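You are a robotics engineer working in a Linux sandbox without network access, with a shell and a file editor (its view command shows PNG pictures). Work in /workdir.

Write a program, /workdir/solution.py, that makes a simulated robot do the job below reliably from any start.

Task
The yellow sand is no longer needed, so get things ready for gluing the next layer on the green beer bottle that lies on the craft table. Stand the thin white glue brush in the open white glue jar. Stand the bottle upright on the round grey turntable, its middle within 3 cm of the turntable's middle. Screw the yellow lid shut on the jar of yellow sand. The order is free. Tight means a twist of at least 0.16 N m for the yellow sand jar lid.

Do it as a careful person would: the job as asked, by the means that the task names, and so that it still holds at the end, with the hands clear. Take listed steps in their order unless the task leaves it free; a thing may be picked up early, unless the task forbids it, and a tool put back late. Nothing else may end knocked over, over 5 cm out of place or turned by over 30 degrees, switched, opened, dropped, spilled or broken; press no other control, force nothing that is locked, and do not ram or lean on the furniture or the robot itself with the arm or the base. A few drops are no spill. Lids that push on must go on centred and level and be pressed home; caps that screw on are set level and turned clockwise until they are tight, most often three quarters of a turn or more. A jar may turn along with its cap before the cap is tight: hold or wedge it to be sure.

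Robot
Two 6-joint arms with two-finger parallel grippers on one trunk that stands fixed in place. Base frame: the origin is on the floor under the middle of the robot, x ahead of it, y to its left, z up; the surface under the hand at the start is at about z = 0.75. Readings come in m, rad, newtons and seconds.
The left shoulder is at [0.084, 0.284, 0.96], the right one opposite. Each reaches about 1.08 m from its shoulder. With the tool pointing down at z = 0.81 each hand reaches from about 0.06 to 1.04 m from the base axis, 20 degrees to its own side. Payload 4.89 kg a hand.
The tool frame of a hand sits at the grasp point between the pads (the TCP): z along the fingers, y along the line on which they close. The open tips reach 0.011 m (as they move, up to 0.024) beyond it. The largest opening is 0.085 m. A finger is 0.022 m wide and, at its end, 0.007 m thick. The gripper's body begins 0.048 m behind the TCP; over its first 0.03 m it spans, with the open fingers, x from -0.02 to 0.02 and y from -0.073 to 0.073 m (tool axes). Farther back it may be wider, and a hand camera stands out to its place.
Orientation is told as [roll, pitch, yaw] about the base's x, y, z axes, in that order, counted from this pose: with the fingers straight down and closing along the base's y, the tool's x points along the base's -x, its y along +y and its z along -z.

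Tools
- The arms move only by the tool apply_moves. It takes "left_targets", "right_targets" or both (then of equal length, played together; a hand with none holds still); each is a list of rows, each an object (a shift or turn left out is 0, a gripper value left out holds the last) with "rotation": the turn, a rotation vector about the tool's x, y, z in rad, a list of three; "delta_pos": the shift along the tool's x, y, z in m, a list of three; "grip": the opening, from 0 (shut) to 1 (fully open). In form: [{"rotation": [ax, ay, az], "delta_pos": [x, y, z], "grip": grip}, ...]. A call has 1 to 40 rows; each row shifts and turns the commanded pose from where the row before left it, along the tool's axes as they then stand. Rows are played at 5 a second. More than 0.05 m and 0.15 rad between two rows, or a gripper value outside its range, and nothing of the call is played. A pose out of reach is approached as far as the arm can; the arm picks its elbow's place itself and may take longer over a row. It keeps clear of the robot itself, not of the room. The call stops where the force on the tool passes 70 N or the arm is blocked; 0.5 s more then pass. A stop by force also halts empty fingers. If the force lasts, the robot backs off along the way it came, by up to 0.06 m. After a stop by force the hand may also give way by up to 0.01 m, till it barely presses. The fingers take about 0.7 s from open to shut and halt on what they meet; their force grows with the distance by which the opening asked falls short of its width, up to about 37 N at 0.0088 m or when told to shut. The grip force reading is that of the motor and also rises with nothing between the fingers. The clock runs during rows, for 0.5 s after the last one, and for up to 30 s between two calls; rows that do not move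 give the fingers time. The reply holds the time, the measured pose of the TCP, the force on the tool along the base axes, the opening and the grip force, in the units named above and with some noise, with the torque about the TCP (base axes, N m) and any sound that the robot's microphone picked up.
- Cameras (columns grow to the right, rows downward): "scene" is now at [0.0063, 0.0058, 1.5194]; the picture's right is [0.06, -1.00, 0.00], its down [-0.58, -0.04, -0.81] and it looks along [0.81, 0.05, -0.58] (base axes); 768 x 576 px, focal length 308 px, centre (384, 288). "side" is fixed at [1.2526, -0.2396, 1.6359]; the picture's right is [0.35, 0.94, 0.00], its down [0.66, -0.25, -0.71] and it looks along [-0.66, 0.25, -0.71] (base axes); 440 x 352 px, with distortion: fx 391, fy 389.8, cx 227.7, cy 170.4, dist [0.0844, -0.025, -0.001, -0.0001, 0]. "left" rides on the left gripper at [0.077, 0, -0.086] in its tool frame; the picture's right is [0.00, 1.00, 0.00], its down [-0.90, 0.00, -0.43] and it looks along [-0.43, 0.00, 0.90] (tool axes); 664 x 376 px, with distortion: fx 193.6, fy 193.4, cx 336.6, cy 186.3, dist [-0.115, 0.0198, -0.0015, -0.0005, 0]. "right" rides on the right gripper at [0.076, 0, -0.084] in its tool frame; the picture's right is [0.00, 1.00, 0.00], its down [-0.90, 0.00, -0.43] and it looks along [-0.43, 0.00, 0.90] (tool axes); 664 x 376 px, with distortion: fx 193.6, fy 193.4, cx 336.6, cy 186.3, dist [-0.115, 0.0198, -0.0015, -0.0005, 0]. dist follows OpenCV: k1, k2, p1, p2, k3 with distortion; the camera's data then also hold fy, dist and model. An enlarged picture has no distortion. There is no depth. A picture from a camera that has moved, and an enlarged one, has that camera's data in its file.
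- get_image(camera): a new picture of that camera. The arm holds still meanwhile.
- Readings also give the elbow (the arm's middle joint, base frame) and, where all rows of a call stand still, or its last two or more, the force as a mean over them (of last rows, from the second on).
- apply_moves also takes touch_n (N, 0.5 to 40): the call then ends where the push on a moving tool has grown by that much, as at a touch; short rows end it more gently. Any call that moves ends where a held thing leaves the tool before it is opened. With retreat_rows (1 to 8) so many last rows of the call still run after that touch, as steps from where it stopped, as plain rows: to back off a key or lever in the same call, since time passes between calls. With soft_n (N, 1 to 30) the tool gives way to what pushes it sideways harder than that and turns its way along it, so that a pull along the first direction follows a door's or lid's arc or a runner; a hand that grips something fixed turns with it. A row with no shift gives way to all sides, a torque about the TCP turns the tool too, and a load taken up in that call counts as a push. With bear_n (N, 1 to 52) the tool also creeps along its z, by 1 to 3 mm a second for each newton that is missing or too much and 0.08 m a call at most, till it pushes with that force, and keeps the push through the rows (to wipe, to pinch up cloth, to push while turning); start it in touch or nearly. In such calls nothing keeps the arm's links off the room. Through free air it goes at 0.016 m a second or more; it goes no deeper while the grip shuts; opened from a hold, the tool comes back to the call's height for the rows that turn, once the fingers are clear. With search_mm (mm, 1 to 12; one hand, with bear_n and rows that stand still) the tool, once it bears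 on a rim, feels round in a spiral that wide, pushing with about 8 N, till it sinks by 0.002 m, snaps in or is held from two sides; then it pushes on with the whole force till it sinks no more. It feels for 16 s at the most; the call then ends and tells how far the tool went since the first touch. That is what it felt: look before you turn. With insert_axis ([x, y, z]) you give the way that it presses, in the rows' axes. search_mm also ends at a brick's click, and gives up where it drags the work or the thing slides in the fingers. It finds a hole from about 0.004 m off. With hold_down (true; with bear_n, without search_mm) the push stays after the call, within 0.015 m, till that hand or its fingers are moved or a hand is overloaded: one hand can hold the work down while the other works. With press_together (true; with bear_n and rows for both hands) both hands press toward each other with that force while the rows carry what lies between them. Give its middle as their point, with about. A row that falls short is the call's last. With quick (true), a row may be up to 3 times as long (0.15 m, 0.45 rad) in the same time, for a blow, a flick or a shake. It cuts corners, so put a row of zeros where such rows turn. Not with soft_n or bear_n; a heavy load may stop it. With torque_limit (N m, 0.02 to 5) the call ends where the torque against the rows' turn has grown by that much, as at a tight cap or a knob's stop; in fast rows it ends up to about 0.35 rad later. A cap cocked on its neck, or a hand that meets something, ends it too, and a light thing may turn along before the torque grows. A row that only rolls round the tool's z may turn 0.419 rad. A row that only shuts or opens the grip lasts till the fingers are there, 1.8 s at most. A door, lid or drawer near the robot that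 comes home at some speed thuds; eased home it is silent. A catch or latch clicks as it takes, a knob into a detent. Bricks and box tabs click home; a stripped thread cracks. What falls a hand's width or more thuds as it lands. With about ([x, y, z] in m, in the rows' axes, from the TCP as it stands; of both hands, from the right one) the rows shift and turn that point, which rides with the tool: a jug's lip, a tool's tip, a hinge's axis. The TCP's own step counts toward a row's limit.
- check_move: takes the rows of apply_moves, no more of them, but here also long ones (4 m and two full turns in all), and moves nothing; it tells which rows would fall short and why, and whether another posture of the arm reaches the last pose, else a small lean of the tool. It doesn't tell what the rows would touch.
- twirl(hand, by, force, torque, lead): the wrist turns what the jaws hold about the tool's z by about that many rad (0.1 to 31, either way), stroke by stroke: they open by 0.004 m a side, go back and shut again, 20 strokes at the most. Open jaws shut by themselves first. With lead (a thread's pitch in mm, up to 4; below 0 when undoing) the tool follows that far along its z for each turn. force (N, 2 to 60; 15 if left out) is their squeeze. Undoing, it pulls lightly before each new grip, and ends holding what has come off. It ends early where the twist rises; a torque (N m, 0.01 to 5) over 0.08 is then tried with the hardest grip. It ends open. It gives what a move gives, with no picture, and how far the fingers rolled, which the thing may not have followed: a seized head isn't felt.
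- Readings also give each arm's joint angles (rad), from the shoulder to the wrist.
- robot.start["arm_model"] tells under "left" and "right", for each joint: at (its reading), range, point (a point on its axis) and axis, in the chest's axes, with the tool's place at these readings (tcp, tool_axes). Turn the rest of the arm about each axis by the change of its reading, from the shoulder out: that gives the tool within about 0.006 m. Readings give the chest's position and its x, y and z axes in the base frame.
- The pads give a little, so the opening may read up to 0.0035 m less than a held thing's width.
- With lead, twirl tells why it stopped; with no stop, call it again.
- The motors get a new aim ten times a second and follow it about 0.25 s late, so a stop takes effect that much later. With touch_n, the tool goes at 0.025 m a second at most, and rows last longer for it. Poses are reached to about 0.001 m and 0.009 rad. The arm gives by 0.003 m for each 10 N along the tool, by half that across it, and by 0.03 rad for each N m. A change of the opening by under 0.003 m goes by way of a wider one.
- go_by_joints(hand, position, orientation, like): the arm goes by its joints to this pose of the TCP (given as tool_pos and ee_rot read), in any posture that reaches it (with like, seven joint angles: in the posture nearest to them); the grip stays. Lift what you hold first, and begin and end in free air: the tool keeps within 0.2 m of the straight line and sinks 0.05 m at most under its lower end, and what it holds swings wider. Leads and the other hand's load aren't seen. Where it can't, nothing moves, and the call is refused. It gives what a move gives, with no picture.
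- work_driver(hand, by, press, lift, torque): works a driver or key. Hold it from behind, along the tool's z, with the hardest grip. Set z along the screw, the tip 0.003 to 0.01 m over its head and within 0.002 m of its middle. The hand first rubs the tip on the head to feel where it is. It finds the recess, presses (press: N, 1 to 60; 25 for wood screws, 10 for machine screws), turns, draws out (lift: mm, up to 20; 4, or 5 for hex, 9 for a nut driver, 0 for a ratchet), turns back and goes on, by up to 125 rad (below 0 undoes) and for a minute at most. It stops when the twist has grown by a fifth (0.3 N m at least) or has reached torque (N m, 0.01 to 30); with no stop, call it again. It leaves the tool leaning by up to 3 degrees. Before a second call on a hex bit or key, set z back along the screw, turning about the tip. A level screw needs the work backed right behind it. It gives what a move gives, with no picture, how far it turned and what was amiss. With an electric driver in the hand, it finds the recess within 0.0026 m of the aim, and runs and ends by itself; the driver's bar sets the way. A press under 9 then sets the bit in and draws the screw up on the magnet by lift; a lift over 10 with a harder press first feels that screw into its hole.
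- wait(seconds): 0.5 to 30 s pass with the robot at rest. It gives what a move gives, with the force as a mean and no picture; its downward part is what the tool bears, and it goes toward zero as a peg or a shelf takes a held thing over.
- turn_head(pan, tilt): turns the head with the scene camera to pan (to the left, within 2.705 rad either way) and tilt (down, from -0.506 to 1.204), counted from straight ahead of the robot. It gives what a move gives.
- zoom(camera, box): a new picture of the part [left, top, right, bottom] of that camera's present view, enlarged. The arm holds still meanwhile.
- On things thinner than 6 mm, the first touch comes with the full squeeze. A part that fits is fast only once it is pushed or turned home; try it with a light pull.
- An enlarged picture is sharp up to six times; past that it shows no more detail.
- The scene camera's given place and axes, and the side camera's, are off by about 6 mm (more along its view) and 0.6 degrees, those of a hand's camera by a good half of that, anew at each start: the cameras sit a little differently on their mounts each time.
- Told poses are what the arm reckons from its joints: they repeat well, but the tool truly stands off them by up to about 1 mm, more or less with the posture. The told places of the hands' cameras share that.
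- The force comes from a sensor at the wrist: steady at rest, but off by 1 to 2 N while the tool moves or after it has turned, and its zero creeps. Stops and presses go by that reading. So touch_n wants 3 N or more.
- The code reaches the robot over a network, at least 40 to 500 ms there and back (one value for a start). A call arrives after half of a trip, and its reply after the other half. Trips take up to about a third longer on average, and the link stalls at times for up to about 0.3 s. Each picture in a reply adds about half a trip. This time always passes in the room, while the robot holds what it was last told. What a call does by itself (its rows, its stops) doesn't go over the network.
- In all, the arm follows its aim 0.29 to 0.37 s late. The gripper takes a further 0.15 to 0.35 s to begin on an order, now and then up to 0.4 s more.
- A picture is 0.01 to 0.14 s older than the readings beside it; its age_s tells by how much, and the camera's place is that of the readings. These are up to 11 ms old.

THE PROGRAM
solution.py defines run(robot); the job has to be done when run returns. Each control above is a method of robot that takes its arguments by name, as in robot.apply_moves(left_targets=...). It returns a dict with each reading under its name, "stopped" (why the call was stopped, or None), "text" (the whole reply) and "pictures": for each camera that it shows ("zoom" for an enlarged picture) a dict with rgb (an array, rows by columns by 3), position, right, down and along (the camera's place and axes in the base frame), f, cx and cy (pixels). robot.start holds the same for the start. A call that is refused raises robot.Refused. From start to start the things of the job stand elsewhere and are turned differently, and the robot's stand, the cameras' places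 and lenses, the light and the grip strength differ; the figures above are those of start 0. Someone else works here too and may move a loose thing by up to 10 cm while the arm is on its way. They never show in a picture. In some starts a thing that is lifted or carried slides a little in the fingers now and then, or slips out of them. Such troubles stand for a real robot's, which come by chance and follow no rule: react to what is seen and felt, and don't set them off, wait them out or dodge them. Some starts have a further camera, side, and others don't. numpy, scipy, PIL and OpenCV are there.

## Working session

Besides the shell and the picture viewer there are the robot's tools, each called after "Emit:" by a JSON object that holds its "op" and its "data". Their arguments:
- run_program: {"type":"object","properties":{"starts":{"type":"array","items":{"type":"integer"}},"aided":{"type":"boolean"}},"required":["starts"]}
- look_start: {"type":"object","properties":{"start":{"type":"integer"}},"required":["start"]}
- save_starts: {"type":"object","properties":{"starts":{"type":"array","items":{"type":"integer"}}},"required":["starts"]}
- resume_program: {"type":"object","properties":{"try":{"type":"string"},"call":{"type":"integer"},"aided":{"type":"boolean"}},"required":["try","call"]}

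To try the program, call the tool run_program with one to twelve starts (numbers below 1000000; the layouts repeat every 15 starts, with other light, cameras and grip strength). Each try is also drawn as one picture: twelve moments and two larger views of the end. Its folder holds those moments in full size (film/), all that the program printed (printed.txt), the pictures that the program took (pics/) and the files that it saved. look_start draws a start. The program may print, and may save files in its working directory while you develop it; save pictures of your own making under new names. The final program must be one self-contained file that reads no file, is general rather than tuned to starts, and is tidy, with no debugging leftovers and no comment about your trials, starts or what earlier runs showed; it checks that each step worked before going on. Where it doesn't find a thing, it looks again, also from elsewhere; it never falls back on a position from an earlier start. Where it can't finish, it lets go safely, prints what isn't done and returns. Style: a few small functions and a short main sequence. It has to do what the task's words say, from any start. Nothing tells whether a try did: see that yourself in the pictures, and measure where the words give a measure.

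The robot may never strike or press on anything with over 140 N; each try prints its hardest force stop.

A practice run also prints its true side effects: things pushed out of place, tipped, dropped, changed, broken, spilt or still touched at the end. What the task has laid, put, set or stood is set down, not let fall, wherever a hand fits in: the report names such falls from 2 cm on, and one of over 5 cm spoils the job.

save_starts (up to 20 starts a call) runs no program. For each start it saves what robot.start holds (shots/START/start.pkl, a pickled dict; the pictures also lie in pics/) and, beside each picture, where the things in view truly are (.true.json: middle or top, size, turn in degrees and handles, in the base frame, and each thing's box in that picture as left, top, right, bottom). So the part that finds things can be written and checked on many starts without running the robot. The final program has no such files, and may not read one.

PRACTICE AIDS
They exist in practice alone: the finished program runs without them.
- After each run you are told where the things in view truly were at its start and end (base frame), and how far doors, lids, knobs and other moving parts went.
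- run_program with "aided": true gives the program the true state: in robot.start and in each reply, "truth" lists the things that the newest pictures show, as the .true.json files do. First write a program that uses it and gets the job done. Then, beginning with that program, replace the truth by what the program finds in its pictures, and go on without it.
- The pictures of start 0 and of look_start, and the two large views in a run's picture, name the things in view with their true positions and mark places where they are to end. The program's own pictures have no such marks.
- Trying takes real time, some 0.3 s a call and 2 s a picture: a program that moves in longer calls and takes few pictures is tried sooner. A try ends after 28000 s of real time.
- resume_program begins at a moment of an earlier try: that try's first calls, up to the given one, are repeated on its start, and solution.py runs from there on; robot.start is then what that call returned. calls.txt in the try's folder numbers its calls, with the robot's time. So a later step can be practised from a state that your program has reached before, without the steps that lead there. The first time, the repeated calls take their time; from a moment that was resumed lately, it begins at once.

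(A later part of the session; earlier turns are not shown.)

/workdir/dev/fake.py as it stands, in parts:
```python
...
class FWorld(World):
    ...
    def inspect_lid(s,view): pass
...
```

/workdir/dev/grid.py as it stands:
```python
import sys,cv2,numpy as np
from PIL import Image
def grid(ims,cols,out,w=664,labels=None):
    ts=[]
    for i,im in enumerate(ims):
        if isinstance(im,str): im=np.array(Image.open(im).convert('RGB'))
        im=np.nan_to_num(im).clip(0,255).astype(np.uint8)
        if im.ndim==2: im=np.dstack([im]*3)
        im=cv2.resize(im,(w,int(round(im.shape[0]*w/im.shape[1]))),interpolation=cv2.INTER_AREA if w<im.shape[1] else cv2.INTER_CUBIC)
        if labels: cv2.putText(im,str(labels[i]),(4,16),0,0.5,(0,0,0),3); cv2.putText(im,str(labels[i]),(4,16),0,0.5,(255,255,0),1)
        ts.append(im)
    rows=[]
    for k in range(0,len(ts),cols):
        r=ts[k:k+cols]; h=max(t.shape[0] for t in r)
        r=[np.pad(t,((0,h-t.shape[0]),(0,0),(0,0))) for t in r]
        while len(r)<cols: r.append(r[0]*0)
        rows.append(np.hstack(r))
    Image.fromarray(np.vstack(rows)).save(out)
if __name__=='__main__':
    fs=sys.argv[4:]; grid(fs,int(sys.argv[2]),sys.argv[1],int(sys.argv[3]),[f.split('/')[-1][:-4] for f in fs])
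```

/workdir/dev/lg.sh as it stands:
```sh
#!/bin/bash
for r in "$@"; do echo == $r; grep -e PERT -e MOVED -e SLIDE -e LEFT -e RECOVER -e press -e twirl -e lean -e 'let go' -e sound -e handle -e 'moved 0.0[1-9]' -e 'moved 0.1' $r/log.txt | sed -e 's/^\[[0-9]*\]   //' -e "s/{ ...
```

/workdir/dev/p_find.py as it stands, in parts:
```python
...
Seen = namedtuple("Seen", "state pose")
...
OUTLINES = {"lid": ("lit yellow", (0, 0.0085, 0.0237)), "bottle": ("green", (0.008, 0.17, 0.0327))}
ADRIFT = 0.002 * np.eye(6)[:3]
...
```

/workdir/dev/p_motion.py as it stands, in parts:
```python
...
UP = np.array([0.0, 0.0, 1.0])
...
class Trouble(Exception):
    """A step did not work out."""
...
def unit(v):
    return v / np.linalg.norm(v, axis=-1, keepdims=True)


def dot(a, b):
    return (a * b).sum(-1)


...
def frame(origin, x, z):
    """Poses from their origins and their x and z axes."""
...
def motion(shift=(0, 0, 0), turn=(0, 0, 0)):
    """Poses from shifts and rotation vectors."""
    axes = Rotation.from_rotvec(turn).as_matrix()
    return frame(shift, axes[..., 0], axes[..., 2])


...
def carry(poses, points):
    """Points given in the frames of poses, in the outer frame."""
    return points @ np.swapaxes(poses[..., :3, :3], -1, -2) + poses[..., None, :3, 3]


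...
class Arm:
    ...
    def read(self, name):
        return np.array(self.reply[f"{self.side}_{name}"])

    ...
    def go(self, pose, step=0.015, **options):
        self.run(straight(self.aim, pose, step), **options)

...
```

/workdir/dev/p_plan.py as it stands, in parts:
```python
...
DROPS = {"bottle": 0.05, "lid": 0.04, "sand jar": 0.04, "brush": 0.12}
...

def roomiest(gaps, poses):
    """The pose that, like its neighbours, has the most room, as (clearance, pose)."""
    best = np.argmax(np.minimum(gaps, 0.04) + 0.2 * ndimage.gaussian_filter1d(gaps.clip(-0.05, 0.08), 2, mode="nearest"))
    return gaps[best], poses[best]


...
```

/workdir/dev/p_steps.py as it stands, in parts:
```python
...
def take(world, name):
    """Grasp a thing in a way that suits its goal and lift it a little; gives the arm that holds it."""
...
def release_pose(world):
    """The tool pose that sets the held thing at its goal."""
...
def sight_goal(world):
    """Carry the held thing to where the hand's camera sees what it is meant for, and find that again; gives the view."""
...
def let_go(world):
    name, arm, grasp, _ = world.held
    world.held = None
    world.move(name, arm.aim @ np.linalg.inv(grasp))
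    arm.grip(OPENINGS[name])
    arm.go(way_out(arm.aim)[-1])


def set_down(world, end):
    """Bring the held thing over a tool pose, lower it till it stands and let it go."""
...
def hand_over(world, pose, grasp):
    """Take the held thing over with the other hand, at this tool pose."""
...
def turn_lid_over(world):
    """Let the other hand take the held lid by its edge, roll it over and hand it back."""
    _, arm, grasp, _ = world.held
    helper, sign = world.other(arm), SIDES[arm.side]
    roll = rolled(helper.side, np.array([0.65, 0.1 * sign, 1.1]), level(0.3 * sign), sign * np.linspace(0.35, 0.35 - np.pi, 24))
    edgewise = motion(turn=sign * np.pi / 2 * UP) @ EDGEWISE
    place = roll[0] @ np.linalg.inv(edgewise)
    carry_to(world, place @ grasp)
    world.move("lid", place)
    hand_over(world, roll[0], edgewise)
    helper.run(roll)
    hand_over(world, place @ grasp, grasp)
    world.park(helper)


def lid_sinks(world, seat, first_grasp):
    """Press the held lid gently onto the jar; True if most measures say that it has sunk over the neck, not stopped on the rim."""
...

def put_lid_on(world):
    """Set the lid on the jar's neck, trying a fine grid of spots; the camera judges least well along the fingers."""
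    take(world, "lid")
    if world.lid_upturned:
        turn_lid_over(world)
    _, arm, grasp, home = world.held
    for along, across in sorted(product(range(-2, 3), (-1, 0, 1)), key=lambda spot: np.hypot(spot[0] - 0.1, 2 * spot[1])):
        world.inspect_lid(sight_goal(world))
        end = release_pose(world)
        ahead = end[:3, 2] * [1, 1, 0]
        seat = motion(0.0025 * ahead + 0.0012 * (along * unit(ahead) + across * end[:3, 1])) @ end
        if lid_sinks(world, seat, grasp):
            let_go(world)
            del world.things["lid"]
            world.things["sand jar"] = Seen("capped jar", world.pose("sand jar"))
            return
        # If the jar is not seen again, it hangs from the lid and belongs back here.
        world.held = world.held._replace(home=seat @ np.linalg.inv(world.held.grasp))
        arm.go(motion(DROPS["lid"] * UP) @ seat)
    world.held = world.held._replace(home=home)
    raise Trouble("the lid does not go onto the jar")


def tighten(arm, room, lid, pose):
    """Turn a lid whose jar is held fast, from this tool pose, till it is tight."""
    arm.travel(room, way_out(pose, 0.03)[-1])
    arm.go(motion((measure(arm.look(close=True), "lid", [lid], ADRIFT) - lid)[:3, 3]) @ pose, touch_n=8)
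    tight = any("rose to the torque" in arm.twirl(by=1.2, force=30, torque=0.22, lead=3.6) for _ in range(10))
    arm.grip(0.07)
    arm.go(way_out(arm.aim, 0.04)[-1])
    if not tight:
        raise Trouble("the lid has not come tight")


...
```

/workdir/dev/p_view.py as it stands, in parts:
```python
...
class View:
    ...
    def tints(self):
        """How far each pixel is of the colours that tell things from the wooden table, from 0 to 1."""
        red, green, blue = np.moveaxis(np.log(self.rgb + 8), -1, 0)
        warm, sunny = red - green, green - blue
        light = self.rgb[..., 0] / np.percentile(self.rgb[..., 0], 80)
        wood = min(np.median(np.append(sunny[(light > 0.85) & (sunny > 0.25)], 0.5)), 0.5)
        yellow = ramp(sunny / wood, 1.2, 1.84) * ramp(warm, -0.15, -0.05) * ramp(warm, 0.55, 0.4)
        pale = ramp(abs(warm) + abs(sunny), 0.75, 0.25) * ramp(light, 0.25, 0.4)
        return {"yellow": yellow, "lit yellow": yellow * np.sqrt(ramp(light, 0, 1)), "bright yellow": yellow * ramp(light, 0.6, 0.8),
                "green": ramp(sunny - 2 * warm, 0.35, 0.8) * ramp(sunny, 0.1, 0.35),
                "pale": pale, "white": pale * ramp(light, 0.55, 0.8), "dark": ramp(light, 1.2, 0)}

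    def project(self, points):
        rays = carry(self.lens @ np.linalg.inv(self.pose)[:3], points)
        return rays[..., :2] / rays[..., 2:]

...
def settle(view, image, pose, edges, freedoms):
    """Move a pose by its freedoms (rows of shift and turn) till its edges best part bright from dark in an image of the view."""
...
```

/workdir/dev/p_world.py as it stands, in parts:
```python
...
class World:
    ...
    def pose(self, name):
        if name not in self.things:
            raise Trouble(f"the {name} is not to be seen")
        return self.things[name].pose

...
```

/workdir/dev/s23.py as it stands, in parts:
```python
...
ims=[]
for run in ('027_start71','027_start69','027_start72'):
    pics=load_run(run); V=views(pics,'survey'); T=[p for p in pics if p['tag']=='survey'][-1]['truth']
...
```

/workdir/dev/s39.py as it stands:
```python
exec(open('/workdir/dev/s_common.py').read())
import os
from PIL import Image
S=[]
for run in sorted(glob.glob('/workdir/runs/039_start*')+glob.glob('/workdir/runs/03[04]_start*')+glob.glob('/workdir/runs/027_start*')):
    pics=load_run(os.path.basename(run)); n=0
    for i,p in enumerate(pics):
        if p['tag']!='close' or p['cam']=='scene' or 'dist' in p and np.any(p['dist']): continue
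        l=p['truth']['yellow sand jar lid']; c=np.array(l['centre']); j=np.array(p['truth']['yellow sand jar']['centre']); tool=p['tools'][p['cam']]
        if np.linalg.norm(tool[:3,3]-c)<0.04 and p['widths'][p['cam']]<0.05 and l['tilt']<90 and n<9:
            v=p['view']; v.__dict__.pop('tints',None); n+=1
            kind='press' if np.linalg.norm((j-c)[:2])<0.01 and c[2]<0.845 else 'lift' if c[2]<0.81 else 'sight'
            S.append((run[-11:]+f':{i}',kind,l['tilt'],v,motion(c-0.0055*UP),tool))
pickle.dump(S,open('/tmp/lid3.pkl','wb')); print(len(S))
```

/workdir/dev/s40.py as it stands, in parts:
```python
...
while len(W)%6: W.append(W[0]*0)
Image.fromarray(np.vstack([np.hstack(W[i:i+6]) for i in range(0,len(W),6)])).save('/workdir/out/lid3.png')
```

Emit:
{"op": "run_program", "data": {"starts": [86,92,87,93,100,95], "aided": true}}

```text
start 86: the program ran to its end; ended at 529 s after 265 calls; force stops 0; side effects: none; picture: runs/041_start86/film.png
truly, at the start (base frame, m): glue brush middle [0.743, 0.381, 0.754], turned -110.0 degrees; glue jar middle [0.628, 0.353, 0.797], turned 90.0 degrees; beer bottle middle [0.664, 0.19, 0.787], turned -148.0 degrees; banding wheel top [0.685, -0.355, 0.812], turned 90.0 degrees; yellow sand jar middle [0.878, 0.088, 0.789], turned 167.0 degrees; small spray bottle trigger middle [0.64, -0.23, 0.93], turned to -0.0 degrees (shut 0.0, open 20.0); paint bottle cap middle [0.589, 0.456, 0.862], turned 110.0 degrees; purple paint tube cap middle [0.565, 0.436, 0.845], turned -67.0 degrees; paint bottle cap middle [0.6, 0.437, 0.85], turned 60.0 degrees; pink paint tube cap middle [0.615, 0.422, 0.845], turned 37.0 degrees; white paint tube cap middle [0.625, 0.458, 0.846], turned 108.0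 degrees; small spray bottle middle [0.61, -0.235, 0.862], turned -170.0 degrees; red sand jar lid middle [0.608, -0.14, 0.826], turned 87.0 degrees; pink paint tube middle [0.612, 0.426, 0.8], turned 37.0 degrees; blue sand jar lid middle [0.6, -0.045, 0.826], turned 78.0 degrees; paint bottle middle [0.589, 0.456, 0.81], turned 110.0 degrees
truly, at the end (base frame, m): glue brush middle [0.743, 0.381, 0.754], turned -110.0 degrees; glue jar middle [0.628, 0.353, 0.797], turned 90.0 degrees; beer bottle middle [0.664, 0.19, 0.787], turned -148.0 degrees; banding wheel top [0.685, -0.355, 0.812], turned 90.0 degrees; yellow sand jar middle [0.877, 0.087, 0.789], turned 167.0 degrees; spares drawer middle [0.641, -0.579, 0.867], slid to 0.0 (shut 0.0, open 0.095); mini drawer chest middle [0.635, -0.63, 0.835], turned 90.0 degrees; paint bottle cap middle [0.589, 0.456, 0.862], turned 110.0 degrees; white paint tube cap middle [0.625, 0.458, 0.846], turned 108.0 degrees; paint bottle cap middle [0.6, 0.437, 0.85], turned 60.0 degrees; purple paint tube cap middle [0.565, 0.436, 0.845], turned -67.0 degrees; pink paint tube cap middle [0.615, 0.422, 0.845], turned 37.0 degrees; sticks drawer middle [0.641, -0.579, 0.785], slid to 0.0 (shut 0.0, open 0.095); glue stick middle [0.595, -0.485, 0.798], turned 90.0 degrees
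truly, parts that move: small spray bottle trigger turns from 0 (shut) to 20 (open) degrees: -0 at the start, -0 to -0 on the way, -0 at the end; banding wheel plate turns from 0 (shut) to 360 (open) degrees: -0 at the start, -0 to -0 on the way, -0 at the end; spares drawer slides from 0 (shut) to 95 (open) mm: 0 at the start, 0 to 0 on the way, 0 at the end; sticks drawer slides from 0 (shut) to 95 (open) mm: 0 at the start, 0 to 0 on the way, 0 at the end; tubes drawer slides from 0 (shut) to 95 (open) mm: 0 at the start, 0 to 0 on the way, 0 at the end; corks drawer slides from 0 (shut) to 95 (open) mm: 0 at the start, 0 to 0 on the way, 0 at the end; dial turns from 0 (shut) to 355 (open) degrees: 0 at the start, 0 to 0 on the way, 0 at the end
Trouble: flipped for a test
The job is done.

start 92: the program ran to its end; ended at 887 s after 522 calls; force stops 0; side effects: sand yellow/cap was dropped, not set down; glue brush was dropped, not set down; bottle was dropped, not set down; picture: runs/041_start92/film.png
truly, at the start (base frame, m): glue brush middle [0.693, 0.381, 0.754], turned -110.0 degrees; glue jar middle [0.578, 0.353, 0.797], turned 90.0 degrees; beer bottle middle [0.614, 0.19, 0.787], turned -148.0 degrees; banding wheel top [0.635, -0.355, 0.812], turned 90.0 degrees; yellow sand jar middle [0.823, 0.068, 0.789], turned 111.0 degrees; small spray bottle trigger middle [0.59, -0.23, 0.93], turned to -0.0 degrees (shut 0.0, open 20.0); pink paint tube cap middle [0.565, 0.422, 0.845], turned 37.0 degrees; paint bottle cap middle [0.55, 0.437, 0.85], turned 60.0 degrees; small spray bottle middle [0.56, -0.235, 0.862], turned -170.0 degrees; paint bottle cap middle [0.539, 0.456, 0.862], turned 110.0 degrees; white paint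 tube cap middle [0.575, 0.458, 0.846], turned 108.0 degrees; purple paint tube cap middle [0.515, 0.436, 0.845], turned -67.0 degrees; red sand jar lid middle [0.558, -0.14, 0.826], turned 87.0 degrees; pink paint tube middle [0.562, 0.426, 0.8], turned 37.0 degrees; white paint tube middle [0.57, 0.457, 0.801], turned 108.0 degrees; paint bottle middle [0.55, 0.437, 0.804], turned 60.0 degrees
truly, at the end (base frame, m): glue brush middle [0.588, 0.372, 0.837], turned -122.0 degrees; glue jar middle [0.58, 0.361, 0.797], turned 92.0 degrees; beer bottle middle [0.649, -0.35, 0.951], turned -47.0 degrees; banding wheel top [0.635, -0.355, 0.812], turned 90.0 degrees; yellow sand jar middle [0.823, 0.067, 0.789], turned 111.0 degrees; spares drawer middle [0.591, -0.579, 0.867], slid to 0.0 (shut 0.0, open 0.095); mini drawer chest middle [0.585, -0.63, 0.835], turned 90.0 degrees; paint bottle cap middle [0.539, 0.456, 0.862], turned 110.0 degrees; white paint tube cap middle [0.575, 0.458, 0.846], turned 108.0 degrees; paint bottle cap middle [0.55, 0.437, 0.85], turned 60.0 degrees; purple paint tube cap middle [0.515, 0.436, 0.845], turned -67.0 degrees; sticks drawer middle [0.591, -0.579, 0.785], slid to 0.0 (shut 0.0, open 0.095); pink paint tube cap middle [0.565, 0.422, 0.845], turned 37.0 degrees; glue stick middle [0.545, -0.485, 0.798], turned 90.0 degrees; paint bottle middle [0.539, 0.456, 0.81], turned 110.0 degrees; white paint tube middle [0.57, 0.457, 0.801], turned 108.0 degrees
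truly, parts that move: small spray bottle trigger turns from 0 (shut) to 20 (open) degrees: -0 at the start, -0 to -0 on the way, -0 at the end; banding wheel plate turns from 0 (shut) to 360 (open) degrees: -0 at the start, -0.4 to -0 on the way, -0.2 at the end; spares drawer slides from 0 (shut) to 95 (open) mm: 0 at the start, 0 to 0 on the way, 0 at the end; sticks drawer slides from 0 (shut) to 95 (open) mm: 0 at the start, 0 to 0 on the way, 0 at the end; tubes drawer slides from 0 (shut) to 95 (open) mm: 0 at the start, 0 to 0 on the way, 0 at the end; corks drawer slides from 0 (shut) to 95 (open) mm: 0 at the start, 0 to 0 on the way, 0 at the end; dial turns from 0 (shut) to 355 (open) degrees: 0 at the start, 0 to 0 on the way, 0 at the end
Trouble: dropped for a test
Trouble: dropped for a test
Trouble: dropped for a test
The job is done.

start 87: the program ran to its end; ended at 523 s after 263 calls; force stops 0; side effects: none; picture: runs/041_start87/film.png
truly, at the start (base frame, m): glue brush middle [0.674, 0.378, 0.754], turned 180.0 degrees; glue jar middle [0.528, 0.303, 0.797], turned 90.0 degrees; beer bottle middle [0.564, 0.14, 0.787], turned -148.0 degrees; banding wheel top [0.585, -0.405, 0.812], turned 90.0 degrees; yellow sand jar middle [0.735, -0.018, 0.789], turned 70.0 degrees; small spray bottle trigger middle [0.54, -0.28, 0.93], turned to -0.0 degrees (shut 0.0, open 20.0); red sand jar lid middle [0.508, -0.19, 0.826], turned 87.0 degrees; small spray bottle middle [0.51, -0.285, 0.862], turned -170.0 degrees; blue sand jar lid middle [0.5, -0.095, 0.826], turned 78.0 degrees; pink paint tube cap middle [0.515, 0.372, 0.845], turned 37.0 degrees; paint bottle cap middle [0.5, 0.387, 0.85], turned 60.0 degrees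; paint bottle cap middle [0.489, 0.406, 0.862], turned 110.0 degrees; funnel middle [0.627, -0.176, 0.791], turned -70.0 degrees; red sand jar middle [0.508, -0.19, 0.789], turned 87.0 degrees; purple paint tube cap middle [0.465, 0.386, 0.845], turned -67.0 degrees; white paint tube cap middle [0.525, 0.408, 0.846], turned 108.0 degrees
truly, at the end (base frame, m): glue brush middle [0.674, 0.378, 0.754], turned 180.0 degrees; glue jar middle [0.528, 0.303, 0.797], turned 90.0 degrees; beer bottle middle [0.564, 0.14, 0.787], turned -148.0 degrees; banding wheel top [0.585, -0.405, 0.812], turned 90.0 degrees; yellow sand jar middle [0.737, -0.018, 0.789], turned 70.0 degrees; spares drawer middle [0.541, -0.629, 0.867], slid to 0.0 (shut 0.0, open 0.095); tubes drawer middle [0.541, -0.731, 0.867], slid to 0.0 (shut 0.0, open 0.095); mini drawer chest middle [0.535, -0.68, 0.835], turned 90.0 degrees; sticks drawer middle [0.541, -0.629, 0.785], slid to 0.0 (shut 0.0, open 0.095); glue stick middle [0.495, -0.535, 0.798], turned 90.0 degrees; corks drawer middle [0.541, -0.731, 0.785], slid to 0.0 (shut 0.0, open 0.095); paint bottle cap middle [0.489, 0.406, 0.862], turned 110.0 degrees; white paint tube cap middle [0.525, 0.408, 0.846], turned 108.0 degrees; paint bottle cap middle [0.5, 0.387, 0.85], turned 60.0 degrees
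truly, parts that move: small spray bottle trigger turns from 0 (shut) to 20 (open) degrees: -0 at the start, -0 to -0 on the way, -0 at the end; banding wheel plate turns from 0 (shut) to 360 (open) degrees: -0 at the start, -0 to -0 on the way, -0 at the end; spares drawer slides from 0 (shut) to 95 (open) mm: 0 at the start, 0 to 0 on the way, 0 at the end; tubes drawer slides from 0 (shut) to 95 (open) mm: 0 at the start, 0 to 0 on the way, 0 at the end; sticks drawer slides from 0 (shut) to 95 (open) mm: 0 at the start, 0 to 0 on the way, 0 at the end; corks drawer slides from 0 (shut) to 95 (open) mm: 0 at the start, 0 to 0 on the way, 0 at the end; dial turns from 0 (shut) to 355 (open) degrees: 0 at the start, 0 to 0 on the way, 0 at the end; kitchen scale tare button slides from 0 (shut) to 2 (open) mm: -0 at the start, -0 to -0 on the way, -0 at the end
Trouble: flipped for a test
The job is done.

start 93: the program ran to its end; ended at 318 s after 165 calls; force stops 0; side effects: none; picture: runs/041_start93/film.png
truly, at the start (base frame, m): glue brush middle [0.693, 0.431, 0.754], turned -110.0 degrees; glue jar middle [0.578, 0.403, 0.797], turned 90.0 degrees; beer bottle middle [0.614, 0.24, 0.787], turned -148.0 degrees; banding wheel top [0.635, -0.305, 0.812], turned 90.0 degrees; yellow sand jar middle [0.652, 0.041, 0.789], turned -127.0 degrees; small spray bottle trigger middle [0.59, -0.18, 0.93], turned to -0.0 degrees (shut 0.0, open 20.0); paint bottle cap middle [0.539, 0.506, 0.862], turned 110.0 degrees; paint bottle cap middle [0.55, 0.487, 0.85], turned 60.0 degrees; pink paint tube cap middle [0.565, 0.472, 0.845], turned 37.0 degrees; purple paint tube cap middle [0.515, 0.486, 0.845], turned -67.0 degrees; small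 spray bottle middle [0.56, -0.185, 0.862], turned -170.0 degrees; white paint tube cap middle [0.575, 0.508, 0.846], turned 108.0 degrees; red sand jar lid middle [0.558, -0.09, 0.826], turned 87.0 degrees; pink paint tube middle [0.562, 0.476, 0.8], turned 37.0 degrees; purple paint tube middle [0.521, 0.489, 0.801], turned -67.0 degrees; paint bottle middle [0.55, 0.487, 0.804], turned 60.0 degrees
truly, at the end (base frame, m): glue brush middle [0.693, 0.431, 0.754], turned -110.0 degrees; glue jar middle [0.578, 0.403, 0.797], turned 90.0 degrees; beer bottle middle [0.614, 0.24, 0.787], turned -148.0 degrees; banding wheel top [0.635, -0.305, 0.812], turned 90.0 degrees; yellow sand jar middle [0.65, 0.041, 0.789], turned -129.0 degrees; tubes drawer middle [0.591, -0.631, 0.867], slid to 0.0 (shut 0.0, open 0.095); spares drawer middle [0.591, -0.529, 0.867], slid to 0.0 (shut 0.0, open 0.095); paint bottle cap middle [0.539, 0.506, 0.862], turned 110.0 degrees; mini drawer chest middle [0.585, -0.58, 0.835], turned 90.0 degrees; white paint tube cap middle [0.575, 0.508, 0.846], turned 108.0 degrees; paint bottle cap middle [0.55, 0.487, 0.85], turned 60.0 degrees; purple paint tube cap middle [0.515, 0.486, 0.845], turned -67.0 degrees; pink paint tube cap middle [0.565, 0.472, 0.845], turned 37.0 degrees; corks drawer middle [0.591, -0.631, 0.785], slid to 0.0 (shut 0.0, open 0.095); paint bottle middle [0.539, 0.506, 0.81], turned 110.0 degrees; purple paint tube middle [0.521, 0.489, 0.801], turned -67.0 degrees
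truly, parts that move: small spray bottle trigger turns from 0 (shut) to 20 (open) degrees: -0 at the start, -0 to -0 on the way, -0 at the end; banding wheel plate turns from 0 (shut) to 360 (open) degrees: -0 at the start, -0 to -0 on the way, -0 at the end; tubes drawer slides from 0 (shut) to 95 (open) mm: 0 at the start, 0 to 0 on the way, 0 at the end; spares drawer slides from 0 (shut) to 95 (open) mm: 0 at the start, 0 to 0 on the way, 0 at the end; corks drawer slides from 0 (shut) to 95 (open) mm: 0 at the start, 0 to 0 on the way, 0 at the end; sticks drawer slides from 0 (shut) to 95 (open) mm: 0 at the start, 0 to 0 on the way, 0 at the end; dial turns from 0 (shut) to 355 (open) degrees: 0 at the start, 0 to 0 on the way, 0 at the end
The job is done.

start 100: the program ran to its end; ended at 943 s after 461 calls; force stops 0; side effects: none; picture: runs/041_start100/film.png
truly, at the start (base frame, m): glue brush middle [0.643, 0.381, 0.754], turned -110.0 degrees; glue jar middle [0.528, 0.353, 0.797], turned 90.0 degrees; beer bottle middle [0.564, 0.19, 0.787], turned -148.0 degrees; banding wheel top [0.585, -0.355, 0.812], turned 90.0 degrees; yellow sand jar middle [0.815, 0.1, 0.789], turned -138.0 degrees; white paint tube cap middle [0.525, 0.458, 0.846], turned 108.0 degrees; paint bottle cap middle [0.489, 0.456, 0.862], turned 110.0 degrees; small spray bottle trigger middle [0.54, -0.23, 0.93], turned to -0.0 degrees (shut 0.0, open 20.0); paint bottle cap middle [0.5, 0.437, 0.85], turned 60.0 degrees; pink paint tube cap middle [0.515, 0.422, 0.845], turned 37.0 degrees; purple paint tube cap middle [0.465, 0.436, 0.845], turned -67.0 degrees; white paint tube middle [0.52, 0.457, 0.801], turned 108.0 degrees; pink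 paint tube middle [0.512, 0.426, 0.8], turned 37.0 degrees; paint bottle middle [0.489, 0.456, 0.81], turned 110.0 degrees; blue sand jar lid middle [0.5, -0.045, 0.826], turned 78.0 degrees; paint bottle middle [0.5, 0.437, 0.804], turned 60.0 degrees
truly, at the end (base frame, m): glue brush middle [0.524, 0.35, 0.845], turned -6.0 degrees; glue jar middle [0.528, 0.353, 0.797], turned 90.0 degrees; beer bottle middle [0.585, -0.351, 0.951], turned 154.0 degrees; banding wheel top [0.585, -0.355, 0.812], turned 90.0 degrees; yellow sand jar middle [0.811, 0.098, 0.789], turned -139.0 degrees; tubes drawer middle [0.541, -0.681, 0.867], slid to 0.0 (shut 0.0, open 0.095); spares drawer middle [0.541, -0.579, 0.867], slid to 0.0 (shut 0.0, open 0.095); mini drawer chest middle [0.535, -0.63, 0.835], turned 90.0 degrees; paint bottle cap middle [0.489, 0.456, 0.862], turned 110.0 degrees; white paint tube cap middle [0.525, 0.458, 0.846], turned 108.0 degrees; paint bottle cap middle [0.5, 0.437, 0.85], turned 60.0 degrees; corks drawer middle [0.541, -0.681, 0.785], slid to 0.0 (shut 0.0, open 0.095); purple paint tube cap middle [0.465, 0.436, 0.845], turned -67.0 degrees; sticks drawer middle [0.541, -0.579, 0.785], slid to 0.0 (shut 0.0, open 0.095); pink paint tube cap middle [0.515, 0.422, 0.845], turned 37.0 degrees; glue stick middle [0.495, -0.485, 0.798], turned 90.0 degrees
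truly, parts that move: small spray bottle trigger turns from 0 (shut) to 20 (open) degrees: -0 at the start, -0 to -0 on the way, -0 at the end; tubes drawer slides from 0 (shut) to 95 (open) mm: 0 at the start, 0 to 0 on the way, 0 at the end; spares drawer slides from 0 (shut) to 95 (open) mm: 0 at the start, 0 to 0 on the way, 0 at the end; corks drawer slides from 0 (shut) to 95 (open) mm: 0 at the start, 0 to 0 on the way, 0 at the end; sticks drawer slides from 0 (shut) to 95 (open) mm: 0 at the start, 0 to 0 on the way, 0 at the end; dial turns from 0 (shut) to 355 (open) degrees: 0 at the start, 0 to 0 on the way, 0 at the end; banding wheel plate turns from 0 (shut) to 360 (open) degrees: -0 at the start, -0 to 0.1 on the way, -0 at the end
Trouble: the sand jar is not in the right hand
The job is done.

start 95: the program ran to its end; ended at 379 s after 178 calls; force stops 0; side effects: none; picture: runs/041_start95/film.png
truly, at the start (base frame, m): glue brush middle [0.693, 0.431, 0.754], turned -110.0 degrees; glue jar middle [0.578, 0.403, 0.797], turned 90.0 degrees; beer bottle middle [0.614, 0.24, 0.787], turned -148.0 degrees; banding wheel top [0.635, -0.305, 0.812], turned 90.0 degrees; yellow sand jar middle [0.809, 0.132, 0.789], turned -162.0 degrees; small spray bottle trigger middle [0.59, -0.18, 0.93], turned to -0.0 degrees (shut 0.0, open 20.0); paint bottle cap middle [0.539, 0.506, 0.862], turned 110.0 degrees; purple paint tube cap middle [0.515, 0.486, 0.845], turned -67.0 degrees; paint bottle cap middle [0.55, 0.487, 0.85], turned 60.0 degrees; pink paint tube cap middle [0.565, 0.472, 0.845], turned 37.0 degrees; white paint tube cap middle [0.575, 0.508, 0.846], turned 108.0 degrees; purple paint tube middle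 [0.521, 0.489, 0.801], turned -67.0 degrees; pink paint tube middle [0.562, 0.476, 0.8], turned 37.0 degrees; paint bottle middle [0.539, 0.506, 0.81], turned 110.0 degrees; small spray bottle middle [0.56, -0.185, 0.862], turned -170.0 degrees; paint bottle middle [0.55, 0.487, 0.804], turned 60.0 degrees
truly, at the end (base frame, m): glue brush middle [0.693, 0.431, 0.754], turned -110.0 degrees; glue jar middle [0.578, 0.403, 0.797], turned 90.0 degrees; beer bottle middle [0.614, 0.24, 0.787], turned -148.0 degrees; banding wheel top [0.635, -0.305, 0.812], turned 90.0 degrees; yellow sand jar middle [0.809, 0.134, 0.789], turned -165.0 degrees; tubes drawer middle [0.591, -0.631, 0.867], slid to 0.0 (shut 0.0, open 0.095); spares drawer middle [0.591, -0.529, 0.867], slid to 0.0 (shut 0.0, open 0.095); paint bottle cap middle [0.539, 0.506, 0.862], turned 110.0 degrees; mini drawer chest middle [0.585, -0.58, 0.835], turned 90.0 degrees; white paint tube cap middle [0.575, 0.508, 0.846], turned 108.0 degrees; paint bottle cap middle [0.55, 0.487, 0.85], turned 60.0 degrees; purple paint tube cap middle [0.515, 0.486, 0.845], turned -67.0 degrees; pink paint tube cap middle [0.565, 0.472, 0.845], turned 37.0 degrees; corks drawer middle [0.591, -0.631, 0.785], slid to 0.0 (shut 0.0, open 0.095); paint bottle middle [0.539, 0.506, 0.81], turned 110.0 degrees; white paint tube middle [0.57, 0.507, 0.801], turned 108.0 degrees
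truly, parts that move: small spray bottle trigger turns from 0 (shut) to 20 (open) degrees: -0 at the start, -0 to -0 on the way, -0 at the end; banding wheel plate turns from 0 (shut) to 360 (open) degrees: -0 at the start, -0 to -0 on the way, -0 at the end; tubes drawer slides from 0 (shut) to 95 (open) mm: 0 at the start, 0 to 0 on the way, 0 at the end; spares drawer slides from 0 (shut) to 95 (open) mm: 0 at the start, 0 to 0 on the way, 0 at the end; corks drawer slides from 0 (shut) to 95 (open) mm: 0 at the start, 0 to 0 on the way, 0 at the end; sticks drawer slides from 0 (shut) to 95 (open) mm: 0 at the start, 0 to 0 on the way, 0 at the end; dial turns from 0 (shut) to 355 (open) degrees: 0 at the start, 0 to 0 on the way, 0 at the end
The job is done.
```

```bash
cd /workdir; dev/lg.sh runs/041_start100 runs/041_start93 runs/041_start95 | grep -v twirl; grep -h -e hollow -e press runs/041_start8[67]/log.txt runs/041_start92/log.txt
```

```text
== runs/041_start100
[0] PERT mode real
[105] SLIDE yellow sand jar lid by [-2.2 -0.7 0.6] at [0.806 0.162 0.869] tilt 1
[121] SLIDE yellow sand jar lid by [ 2.2 0.6 -0.6] at [0.812 0.101 0.841] tilt 0
[125] press True [4.424 2.427 4.307]
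[147] SLIDE yellow sand jar lid by [-1.9 -0.8 -1.3] at [0.816 0.098 0.839] tilt 6
[150] press True [5.443 6.106 2.448]
[170] press True [5.532 2.047 5.692]
[191] press True [5.614 5.931 6.13 ]
[197] SLIDE yellow sand jar lid by [1.5 1.5 1.2] at [0.809 0.042 0.869] tilt 6
[205] press True [5.917 5.956 4.275]
[216] SLIDE yellow sand jar lid by [-1.2 -0.5 -1.8] at [0.821 0.137 0.953] tilt 10
[235] press True [6.032 5.7 3.211]
[267] SLIDE yellow sand jar lid by [ 0.3 0.1 -2.4] at [0.813 0.097 0.833] tilt 14
[267] press True [-0.586 -1.126 -3.871]
[267] let go lid [ 0.2 -5.4 -8.4]a0.1t14 foot z 0.819
[314] RECOVER the sand jar is not in the right hand ['run', 'shut_jar', 'screw_lid', 'hand_over', 'close_on', 'check_hold']
[333] SLIDE yellow sand jar lid by [-1.3 -0.9 -7.2] at [0.801 0.053 1.013] tilt 11
[336] SLIDE yellow sand jar lid by [-0.2 0.8 -7.2] at [0.901 0.034 0.812] tilt 11
[339] let go lid [ 1.3 -7.6 -16.3]a0.1t11 foot z 0.769
[340] LEFT HAND yellow sand jar lid [0.901 0.034 0.791] -> [0.905 0.028 0.755] yaw -129.0 tilt 0 tools [[0.9, 0.03, 0.77], [0.52, -0.66, 1.2]]
[450] press True [5.014 2.136 7.298]
[466] press True [4.817 2.193 5.774]
[484] press True [ 0.217 -2.34 0.78 ]
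[484] let go lid [-1.6 -0.1 0.3]a0.2t1 foot z 0.824
[565] SLIDE yellow sand jar lid by [ 2.7 -0.2 0.1] at [0.618 0.1 1.135] tilt 1
[620] let go sand jar [ 0.2 -2.8 2. ]a0.2t0 foot z 0.752
[736] SLIDE beer bottle by [ 6.2 -0.1 5.3] at [ 0.581 -0.253 1.178] tilt 21
[740] SLIDE beer bottle by [ 9.5 -0. 4. ] at [ 0.588 -0.351 0.979] tilt 7
[741] lean -9.722 0.295 true 7
[747] lean -2.419 0.265 true 1
[754] let go bottle [-1.1 -1. 21.9]a0.6t1 foot z 0.834
[860] SLIDE glue brush by [0.7 0.3 2.3] at [0.54 0.315 0.962] tilt 58
[874] let go brush [ 0.3 -0.6 1. ]a0.2t90 foot z 0.755
[943] handle True 0.349
== runs/041_start93
[0] PERT mode alone
[120] press True [0.997 0.678 1.798]
[120] let go lid [-0.5 0.7 1.3]a0.0t2 foot z 0.825
[124] PERT alone
[136] MOVED yellow sand jar [0.649 0.04 0.789] -> [0.649 0.04 0.828] yaw -128.0 tilt 0 tools [[0.65, 0.04, 0.89], [0.52, -0.66, 1.2]]
[145] MOVED yellow sand jar [0.649 0.04 0.828] -> [0.62 0.098 1.099] yaw 151.0 tilt 1 tools [[0.62, 0.1, 1.16], [0.52, -0.66, 1.2]]
[200] SLIDE yellow sand jar lid by [2.8 0. 0.2] at [0.62 0.101 1.135] tilt 1
[247] MOVED yellow sand jar [0.621 0.099 1.097] -> [0.649 0.041 0.865] yaw -129.0 tilt 1 tools [[0.65, 0.04, 0.93], [0.52, -0.66, 1.2]]
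[248] MOVED yellow sand jar [0.649 0.041 0.865] -> [0.649 0.041 0.827] yaw -129.0 tilt 1 tools [[0.65, 0.04, 0.89], [0.52, -0.66, 1.2]]
[250] MOVED yellow sand jar [0.649 0.041 0.827] -> [0.649 0.04 0.799] yaw -129.0 tilt 1 tools [[0.65, 0.04, 0.86], [0.52, -0.66, 1.2]]
[252] MOVED yellow sand jar [0.649 0.04 0.799] -> [0.649 0.04 0.789] yaw -129.0 tilt 1 tools [[0.65, 0.04, 0.85], [0.52, -0.66, 1.2]]
[252] let go sand jar [-0.6 0.2 2. ]a0.1t1 foot z 0.752
== runs/041_start95
[0] PERT mode alone
[121] press True [4.197 2.377 3.497]
[136] press True [4.797 3.138 5.178]
[153] press True [-0.103 -1.882 0.118]
[153] let go lid [-1.2 -0.5 -0.4]a0.0t0 foot z 0.823
[157] PERT alone
[170] MOVED yellow sand jar [0.809 0.134 0.789] -> [0.808 0.133 0.829] yaw -162.0 tilt 0 tools [[0.81, 0.13, 0.89], [0.52, -0.66, 1.2]]
[180] MOVED yellow sand jar [0.808 0.133 0.829] -> [0.67 0.118 1.102] yaw 105.0 tilt 16 tools [[0.65, 0.13, 1.16], [0.52, -0.66, 1.2]]
[189] MOVED yellow sand jar [0.67 0.118 1.102] -> [0.62 0.1 1.099] yaw -36.0 tilt 0 tools [[0.62, 0.1, 1.16], [0.52, -0.66, 1.2]]
[235] SLIDE yellow sand jar lid by [ 2. 0.4 -1.8] at [0.618 0.1 1.137] tilt 2
[260] SLIDE yellow sand jar lid by [ 1.9 -0.2 1.2] at [0.619 0.1 1.135] tilt 0
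[292] MOVED yellow sand jar [0.62 0.1 1.098] -> [0.673 0.121 1.101] yaw 111.0 tilt 16 tools [[0.66, 0.13, 1.16], [0.52, -0.66, 1.2]]
[301] MOVED yellow sand jar [0.673 0.121 1.101] -> [0.808 0.133 0.828] yaw -165.0 tilt 0 tools [[0.81, 0.13, 0.89], [0.52, -0.66, 1.2]]
[303] MOVED yellow sand jar [0.808 0.133 0.828] -> [0.809 0.134 0.799] yaw -165.0 tilt 0 tools [[0.81, 0.13, 0.86], [0.52, -0.66, 1.2]]
[305] MOVED yellow sand jar [0.809 0.134 0.799] -> [0.809 0.134 0.789] yaw -165.0 tilt 0 tools [[0.81, 0.13, 0.85], [0.52, -0.66, 1.2]]
[305] let go sand jar [-0.3 -1. 1.1]a0.2t0 foot z 0.751
[78] hollow False 0.0 true tilt 0
[229] hollow True 0.164 true tilt 180
[319] press True [ 7.673  1.852 -0.447]
[89] hollow False 0.006 true tilt 0
[244] hollow True 0.147 true tilt 180
[320] press True [4.839 0.871 0.509]
[80] hollow False 0.0 true tilt 0
[175] hollow False 0.0 true tilt 0
[201] press True [4.317 4.079 5.199]
[215] press True [4.51  4.506 5.467]
[231] press True [-0.583 -0.738 -0.619]
```

```bash
cd /workdir; sed -i "s#glob.glob('/workdir/runs/039_start\*')+#glob.glob('/workdir/runs/041_start*')+glob.glob('/workdir/runs/039_start*')+#; s/and n<9/and n<24/" dev/s39.py; python dev/s39.py; cat > dev/s43.py <<'E'
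exec(open('/workdir/dev/s_common.py').read())
from PIL import Image
S=pickle.load(open('/tmp/lid3.pkl','rb')); E={}; W=[]
for a,kind,tilt,v,P,tool in S[int(sys.argv[1])::1]:
    if kind=='lift' or '027_start71' in a: continue
    G=frame(P[:3,3],unit(tool[:3,2]*[1,1,0]),UP)
    f,Q=settle(v,v.tints['lit yellow'],G,partial(cylinder_edges,*OUTLINES['lid'][1]),np.vstack([ADRIFT,[0,0,0,0,0.05,0]]))
    t=np.degrees(np.arcsin(Q[:3,2]@G[:3,0])); e=(carry(Q,0.0055*UP[None])-carry(P,0.0055*UP[None]))[0]*1000
    E.setdefault(a.split(':')[0],[]).append(f'{kind[0]}{t:+.0f}/{tilt}z{e[2]:+.1f}')
    if a.startswith('41_start100') and kind=='sight':
        img=np.ascontiguousarray(v.rgb.astype(np.uint8)); c=v.project(P[None,:3,3])[0]; im=cv2.getRectSubPix(img,(200,180),tuple(map(float,c))); cv2.putText(im,str(tilt),(5,20),0,0.7,(255,0,0),2); W.append(im)
for k,v in E.items(): print(k,*v)
while len(W)%5: W.append(W[0]*0)
Image.fromarray(np.vstack([np.hstack(W[i:i+5]) for i in range(0,len(W),5)])).save('/workdir/out/lid3.png')
E
python dev/s43.py 0
```

```text
140
027_start13 s-4/0z+0.9 p+1/0z+0.4
027_start69 s+4/0z-0.1 p+0/0z-0.3 s+4/0z-0.1 p+2/0z-0.1 s+3/0z-1.0 p+2/0z-0.1
027_start70 s+3/0z-2.7 p+5/0z-1.8
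027_start72 s+4/0z-1.1 p+1/0z-1.2
027_start74 s+6/0z+1.6 p+13/0z+0.3
030_start75 s+2/0z-0.1 p+1/0z-0.4
030_start76 s+6/0z+1.2 s-6/0z+0.9 p-3/0z+0.2
030_start79 s+5/0z-1.6 s+1/0z-0.6 p+11/0z-2.1
030_start83 s+3/0z-1.1 p+3/0z-0.7
034_start77 s-1/1z-0.7 p-1/1z+2.0
034_start78 s-1/0z+0.8 p+21/0z-1.5
034_start80 s+12/0z-2.1 p-1/0z+0.4 s+13/0z-2.4 p+0/0z-0.2 s+6/0z-1.3 p+5/0z-1.0
034_start81 s+4/0z-0.6 p-3/0z+1.1
034_start82 s+2/0z-2.6 p+2/0z-1.8
034_start86 s+7/0z-0.0 p+9/0z+0.9
39_start100 s+5/1z-1.2 p-8/1z-0.3 s+3/1z-3.9 p+7/1z-0.1
039_start86 s-11/1z+0.8 s+2/1z-1.1 p+1/1z-0.6 s-1/2z-0.1 p-1/2z+0.2 s-2/10z-4.5 p-2/13z-4.9 s-6/13z-5.9 p-2/13z-5.6 s-9/17z-4.8 p-18/21z-0.8
039_start89 s-1/0z-1.4 p-3/0z+0.2
039_start90 s-4/0z-1.3 p-5/2z+0.4
039_start91 s-2/1z-0.6 p+0/1z+0.2 s-6/1z-0.3 p+0/1z-1.5 s-1/1z-1.0 p-2/1z+1.2 s-5/1z-1.1 p+0/1z-0.1 s-0/1z-1.5 p-2/1z-0.4
41_start100 s+3/1z-3.5 p+2/0z-1.8 s+5/1z-0.7 p-3/6z-0.1 s+0/6z-5.3 p-3/6z-0.4 s+1/6z-2.1 p-0/6z-1.3 s-1/6z-0.8 p-7/11z-0.6 s-3/11z-1.7 p-8/10z+0.3 s-0/10z-3.1 p-11/14z-1.1 s+1/0z-3.8 p+5/1z-0.0 s-1/1z-2.8 p+6/1z-0.5 s-3/1z-1.7 p+5/1z-0.4
041_start86 s+7/1z+0.5 p-3/1z-0.4
041_start87 s+4/1z-1.4 p-2/1z+0.5
041_start92 s+4/0z-2.2 p+4/0z-1.0 s+1/0z-1.3 p+4/0z-1.3 s+2/0z-1.5 p+4/0z-1.8
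041_start93 s+9/0z-1.8 p+2/2z+0.7
041_start95 s+5/0z-2.6 p+1/0z-1.2 s-1/0z-1.6 p+0/0z+0.7 s-1/0z-2.3 p+3/0z-1.0
```

```bash
cd /workdir; for s in 86 87; do grep -v twirl runs/041_start$s/log.txt | cut -c1-170 | sed -n 4,32p | grep -v -e SURVEY -e fits; done
```

```text
[56] plan lid left [3] 0.027 0.034
[78] hollow False 0.0 true tilt 0
[78] inspect lid moved 0.003 92 [1.4 1.4 0.5]a0.0t0
[87] PERT flip
[109] handed lid [0.9 0.5 0.1]a20.1t22 [array([-0.2, -0.1, -0.4]), array([-0.1, -2.3, -0.6])]
[126] handed lid [0.2 0.5 1.6]a20.1t158 [array([-0.3,  0. ,  0.9]), array([ 4.6,  3. , -6.6])]
[138] RECOVER flipped for a test ['run', 'shut_jar', 'put_lid_on']
[150] let go lid [0.  1.5 0.8]a0.3t175 foot z 0.753
[208] plan lid left [3] 0.024 0.034
[229] hollow True 0.164 true tilt 180
[229] inspect lid moved 0.003 42 [1.8 1.7 0.5]a0.0t180
[260] handed lid [ 0.6  1.4 -3.3]a20.1t160 [array([-0.6,  0.2, -0.5]), array([-0.8, -4. ,  0.2])]
[278] handed lid [ 0.5 -1.6  4.1]a20.1t20 [array([-0.2,  0.5,  0.6]), array([ 4.5,  3. , -5.3])]
[307]   [307] SLIDE yellow sand jar lid by [-2.6 -0.7 -0.9] at [0.829 0.047 0.941] tilt 1
[309] inspect sand jar moved 0.001 46 [-1.2  0.4  0. ]a0.0t0
[309] measure lid s66 shift [-1.656 -0.122 -5.81 ] [ 0.7  1.6 -0.6]a0.4t1
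[319] measure lid s66 shift [ 0.075  0.371 -2.299] [-0.3  1.7 -0.9]a0.2t1
[319] press True [ 7.673  1.852 -0.447]
[319] let go lid [-0.3  1.7 -0.9]a0.2t1 foot z 0.823
[322] plan sand jar left [0] 0.036 0.033
[332] inspect sand jar moved 0.001 78 [1.2 0.6 0. ]a0.0t0
[360]   [360] SLIDE yellow sand jar by [-2.2  0.5 -0.3] at [0.619 0.1   1.098] tilt 1
[375] handed sand jar [-0.4  0.5  0.7]a0.0t1 [array([  2.8,  11.4, -12.7]), array([-0.3,  0.2, -0.4])]
[386] measure lid s86 shift [ 0.    2.12 -0.54] [ 0.   2.1 -0. ]a0.0t1
[413]   [413] SLIDE yellow sand jar lid by [2.7 0.1 0. ] at [0.62  0.1   1.135] tilt 0
[445] handed sand jar [0.6 0.7 2. ]a0.0t0 [array([-0.2,  2. ,  0.9]), array([ 0. ,  0.8, -0.4])]
[473] let go sand jar [0.7 0.6 1.3]a0.1t0 foot z 0.751
[66] plan lid right [0] 0.038 0.032
[89] hollow False 0.006 true tilt 0
[89] inspect lid moved 0.003 87 [0.2 1.1 0.5]a0.0t0
[97] PERT flip
[119] handed lid [-1.1 -0.2 -1.5]a20.1t20 [array([-1.4, -2.6,  1.9]), array([-0.7, -0.4, -1.3])]
[136] handed lid [-0.  -0.3  2. ]a20.1t160 [array([ 0.9,  3.8, -8.2]), array([1.2, 0.6, 0.3])]
[148] RECOVER flipped for a test ['run', 'shut_jar', 'put_lid_on']
[160] let go lid [-0.7  0.1  1.6]a0.2t179 foot z 0.752
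[222] plan lid right [0] 0.038 0.033
[244] hollow True 0.147 true tilt 180
[244] inspect lid moved 0.004 38 [0.3 2.  0.5]a0.0t180
[276] handed lid [-0.2 -0.2 -1.4]a20.1t160 [array([-0.4,  0.6, -0.9]), array([-0.2,  0.3, -1.8])]
[293] handed lid [0.6 1.5 4.1]a20.1t20 [array([ 1.6,  3.8, -9. ]), array([ 1.3, -0.7,  0.1])]
[311] inspect sand jar moved 0.001 57 [0.2 1.3 0. ]a0.0t0
[311] measure lid s71 shift [-0.19   1.346 -3.968] [-0.6  1.7 -0.3]a0.3t1
[320] measure lid s67 shift [ 0.035  0.229 -0.361] [-0.5  1.8  0. ]a0.4t1
[320] press True [4.839 0.871 0.509]
[320] let go lid [-0.5  1.8  0. ]a0.4t1 foot z 0.824
[324] plan sand jar left [0] 0.028 0.028
[338] inspect sand jar moved 0.003 81 [ 0.8 -1.5  0. ]a0.0t0
[374] handed sand jar [-0.5 -0.1  0.4]a0.0t0 [array([ 3.1,  2.3, -3.7]), array([-0.9,  0.6,  0.3])]
[384] measure lid s84 shift [-0.08  1.2  -1.28] [-1.1  1.2 -0.8]a0.0t0
[411]   [411] SLIDE yellow sand jar lid by [ 3.  -0.4  0.6] at [0.621 0.1   1.135] tilt 0
[442] handed sand jar [-0.8  0.   1.2]a0.0t0 [array([-0.2,  0.4,  0. ]), array([ 0.1, -0.2, -0.4])]
[464] let go sand jar [ 0.2 -0.4  1.7]a0.1t0 foot z 0.752
```

```bash
cd /workdir; python - <<'E'
def sub(f,a,b):
    s=open(f).read(); assert s.count(a)==1,(f,a,s.count(a)); open(f,'w').write(s.replace(a,b))
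sub('dev/p_steps.py','    hand_over(world, place @ grasp, grasp)\n','    hand_over(world, motion(-0.003 * UP) @ place @ grasp, grasp)\n')
sub('dev/p_steps.py','roll it over and hand it back."""','roll it over and hand it back, well into the fingers."""')
s=open('dev/p_steps.py').read(); a=s.index('def put_lid_on'); b=s.index('def tighten')
s=s[:a]+'''def fit_lid(world, spots):
    """Try the held lid on the jar's neck at these spots (steps along and across the fingers); True once it has sunk."""
    _, arm, grasp, home = world.held
    view = sight_goal(world)
    for along, across in spots:
        world.inspect_lid(view)
        end = release_pose(world)
        ahead = end[:3, 2] * [1, 1, 0]
        seat = motion(0.0025 * ahead + 0.0012 * (along * unit(ahead) + across * end[:3, 1])) @ end
        if lid_sinks(world, seat, grasp):
            return True
        # If the jar is not seen again, it hangs from the lid and belongs back here.
        world.held = world.held._replace(home=seat @ np.linalg.inv(world.held.grasp))
        arm.go(motion(DROPS["lid"] * UP) @ seat)
        view = sight_goal(world)
        world.held = world.held._replace(home=home)
    return False


def put_lid_on(world):
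    """Set the lid on the jar. It may tilt in the fingers unseen, so it is laid down and taken anew after a few misses."""
    spots = sorted(product(range(-2, 3), (-1, 0, 1)), key=lambda spot: np.hypot(spot[0] - 0.1, 1.8 * spot[1]))
    for batch in (spots[:3], spots[:5], spots[5:10], spots[10:]):
        take(world, "lid")
        if world.lid_upturned:
            turn_lid_over(world)
        if fit_lid(world, batch):
            let_go(world)
            del world.things["lid"]
            world.things["sand jar"] = Seen("capped jar", world.pose("sand jar"))
            return
        set_down(world, world.held.home @ world.held.grasp)
    raise Trouble("the lid does not go onto the jar")


'''+s[b:]
open('dev/p_steps.py','w').write(s)
sub('dev/p_plan.py','''def roomiest(gaps, poses):
    """The pose that, like its neighbours, has the most room, as (clearance, pose)."""
    best = np.argmax(np.minimum(gaps, 0.04) + 0.2 * ndimage.gaussian_filter1d(gaps.clip(-0.05, 0.08), 2, mode="nearest"))
    return gaps[best], poses[best]
''','''def roomiest(gaps, poses, heading=0):
    """The pose that, like its neighbours, has the most room, with some favour for a heading of the fingers, as (clearance, pose)."""
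    merits = np.minimum(gaps, 0.04) + 0.2 * ndimage.gaussian_filter1d(gaps.clip(-0.05, 0.08), 2, mode="nearest")
    best = np.argmax(merits * (1 + 0.15 * dot(poses[:, :3, 1], heading)))
    return gaps[best], poses[best]
''')
E
python - <<'E'
import numpy as np
from itertools import product
print(sorted(product(range(-2, 3), (-1, 0, 1)), key=lambda spot: np.hypot(spot[0] - 0.1, 1.8 * spot[1])))
E
grep -n "best_hold(\|roomiest(" dev/p_*.py | cut -c1-170
```

```text
[(0, 0), (1, 0), (-1, 0), (0, -1), (0, 1), (2, 0), (1, -1), (1, 1), (-2, 0), (-1, -1), (-1, 1), (2, -1), (2, 1), (-2, -1), (-2, 1)]
dev/p_plan.py:42:def roomiest(gaps, poses, heading=0):
dev/p_plan.py:57:def best_hold(room, side, name, pose, grasp, bringing=False):
dev/p_plan.py:68:    return roomiest(gaps, poses)
dev/p_plan.py:75:        gap_a, start = best_hold(room, side, name, pose, grasp)
dev/p_plan.py:76:        gap_b, end = best_hold(goal_room, side, name, goal, grasp, bringing=True)
dev/p_steps.py:51:    gap, end = best_hold(world.goal_room(name), arm.side, name, world.goal(name), grasp, bringing=True)
dev/p_steps.py:208:    back = best_hold(world.room("lid"), arm.side, "lid", world.pose("lid"), grasp)[1]
dev/p_steps.py:219:    steady = roomiest(room.plus(arm_cylinders(arm.side, turning, 0.062)).clearance(helper.side, way_out(poses), 0.07), poses)[1]
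dev/p_steps.py:221:    offer = best_hold(beside, arm.side, "sand jar", place, grasp)[1]
```

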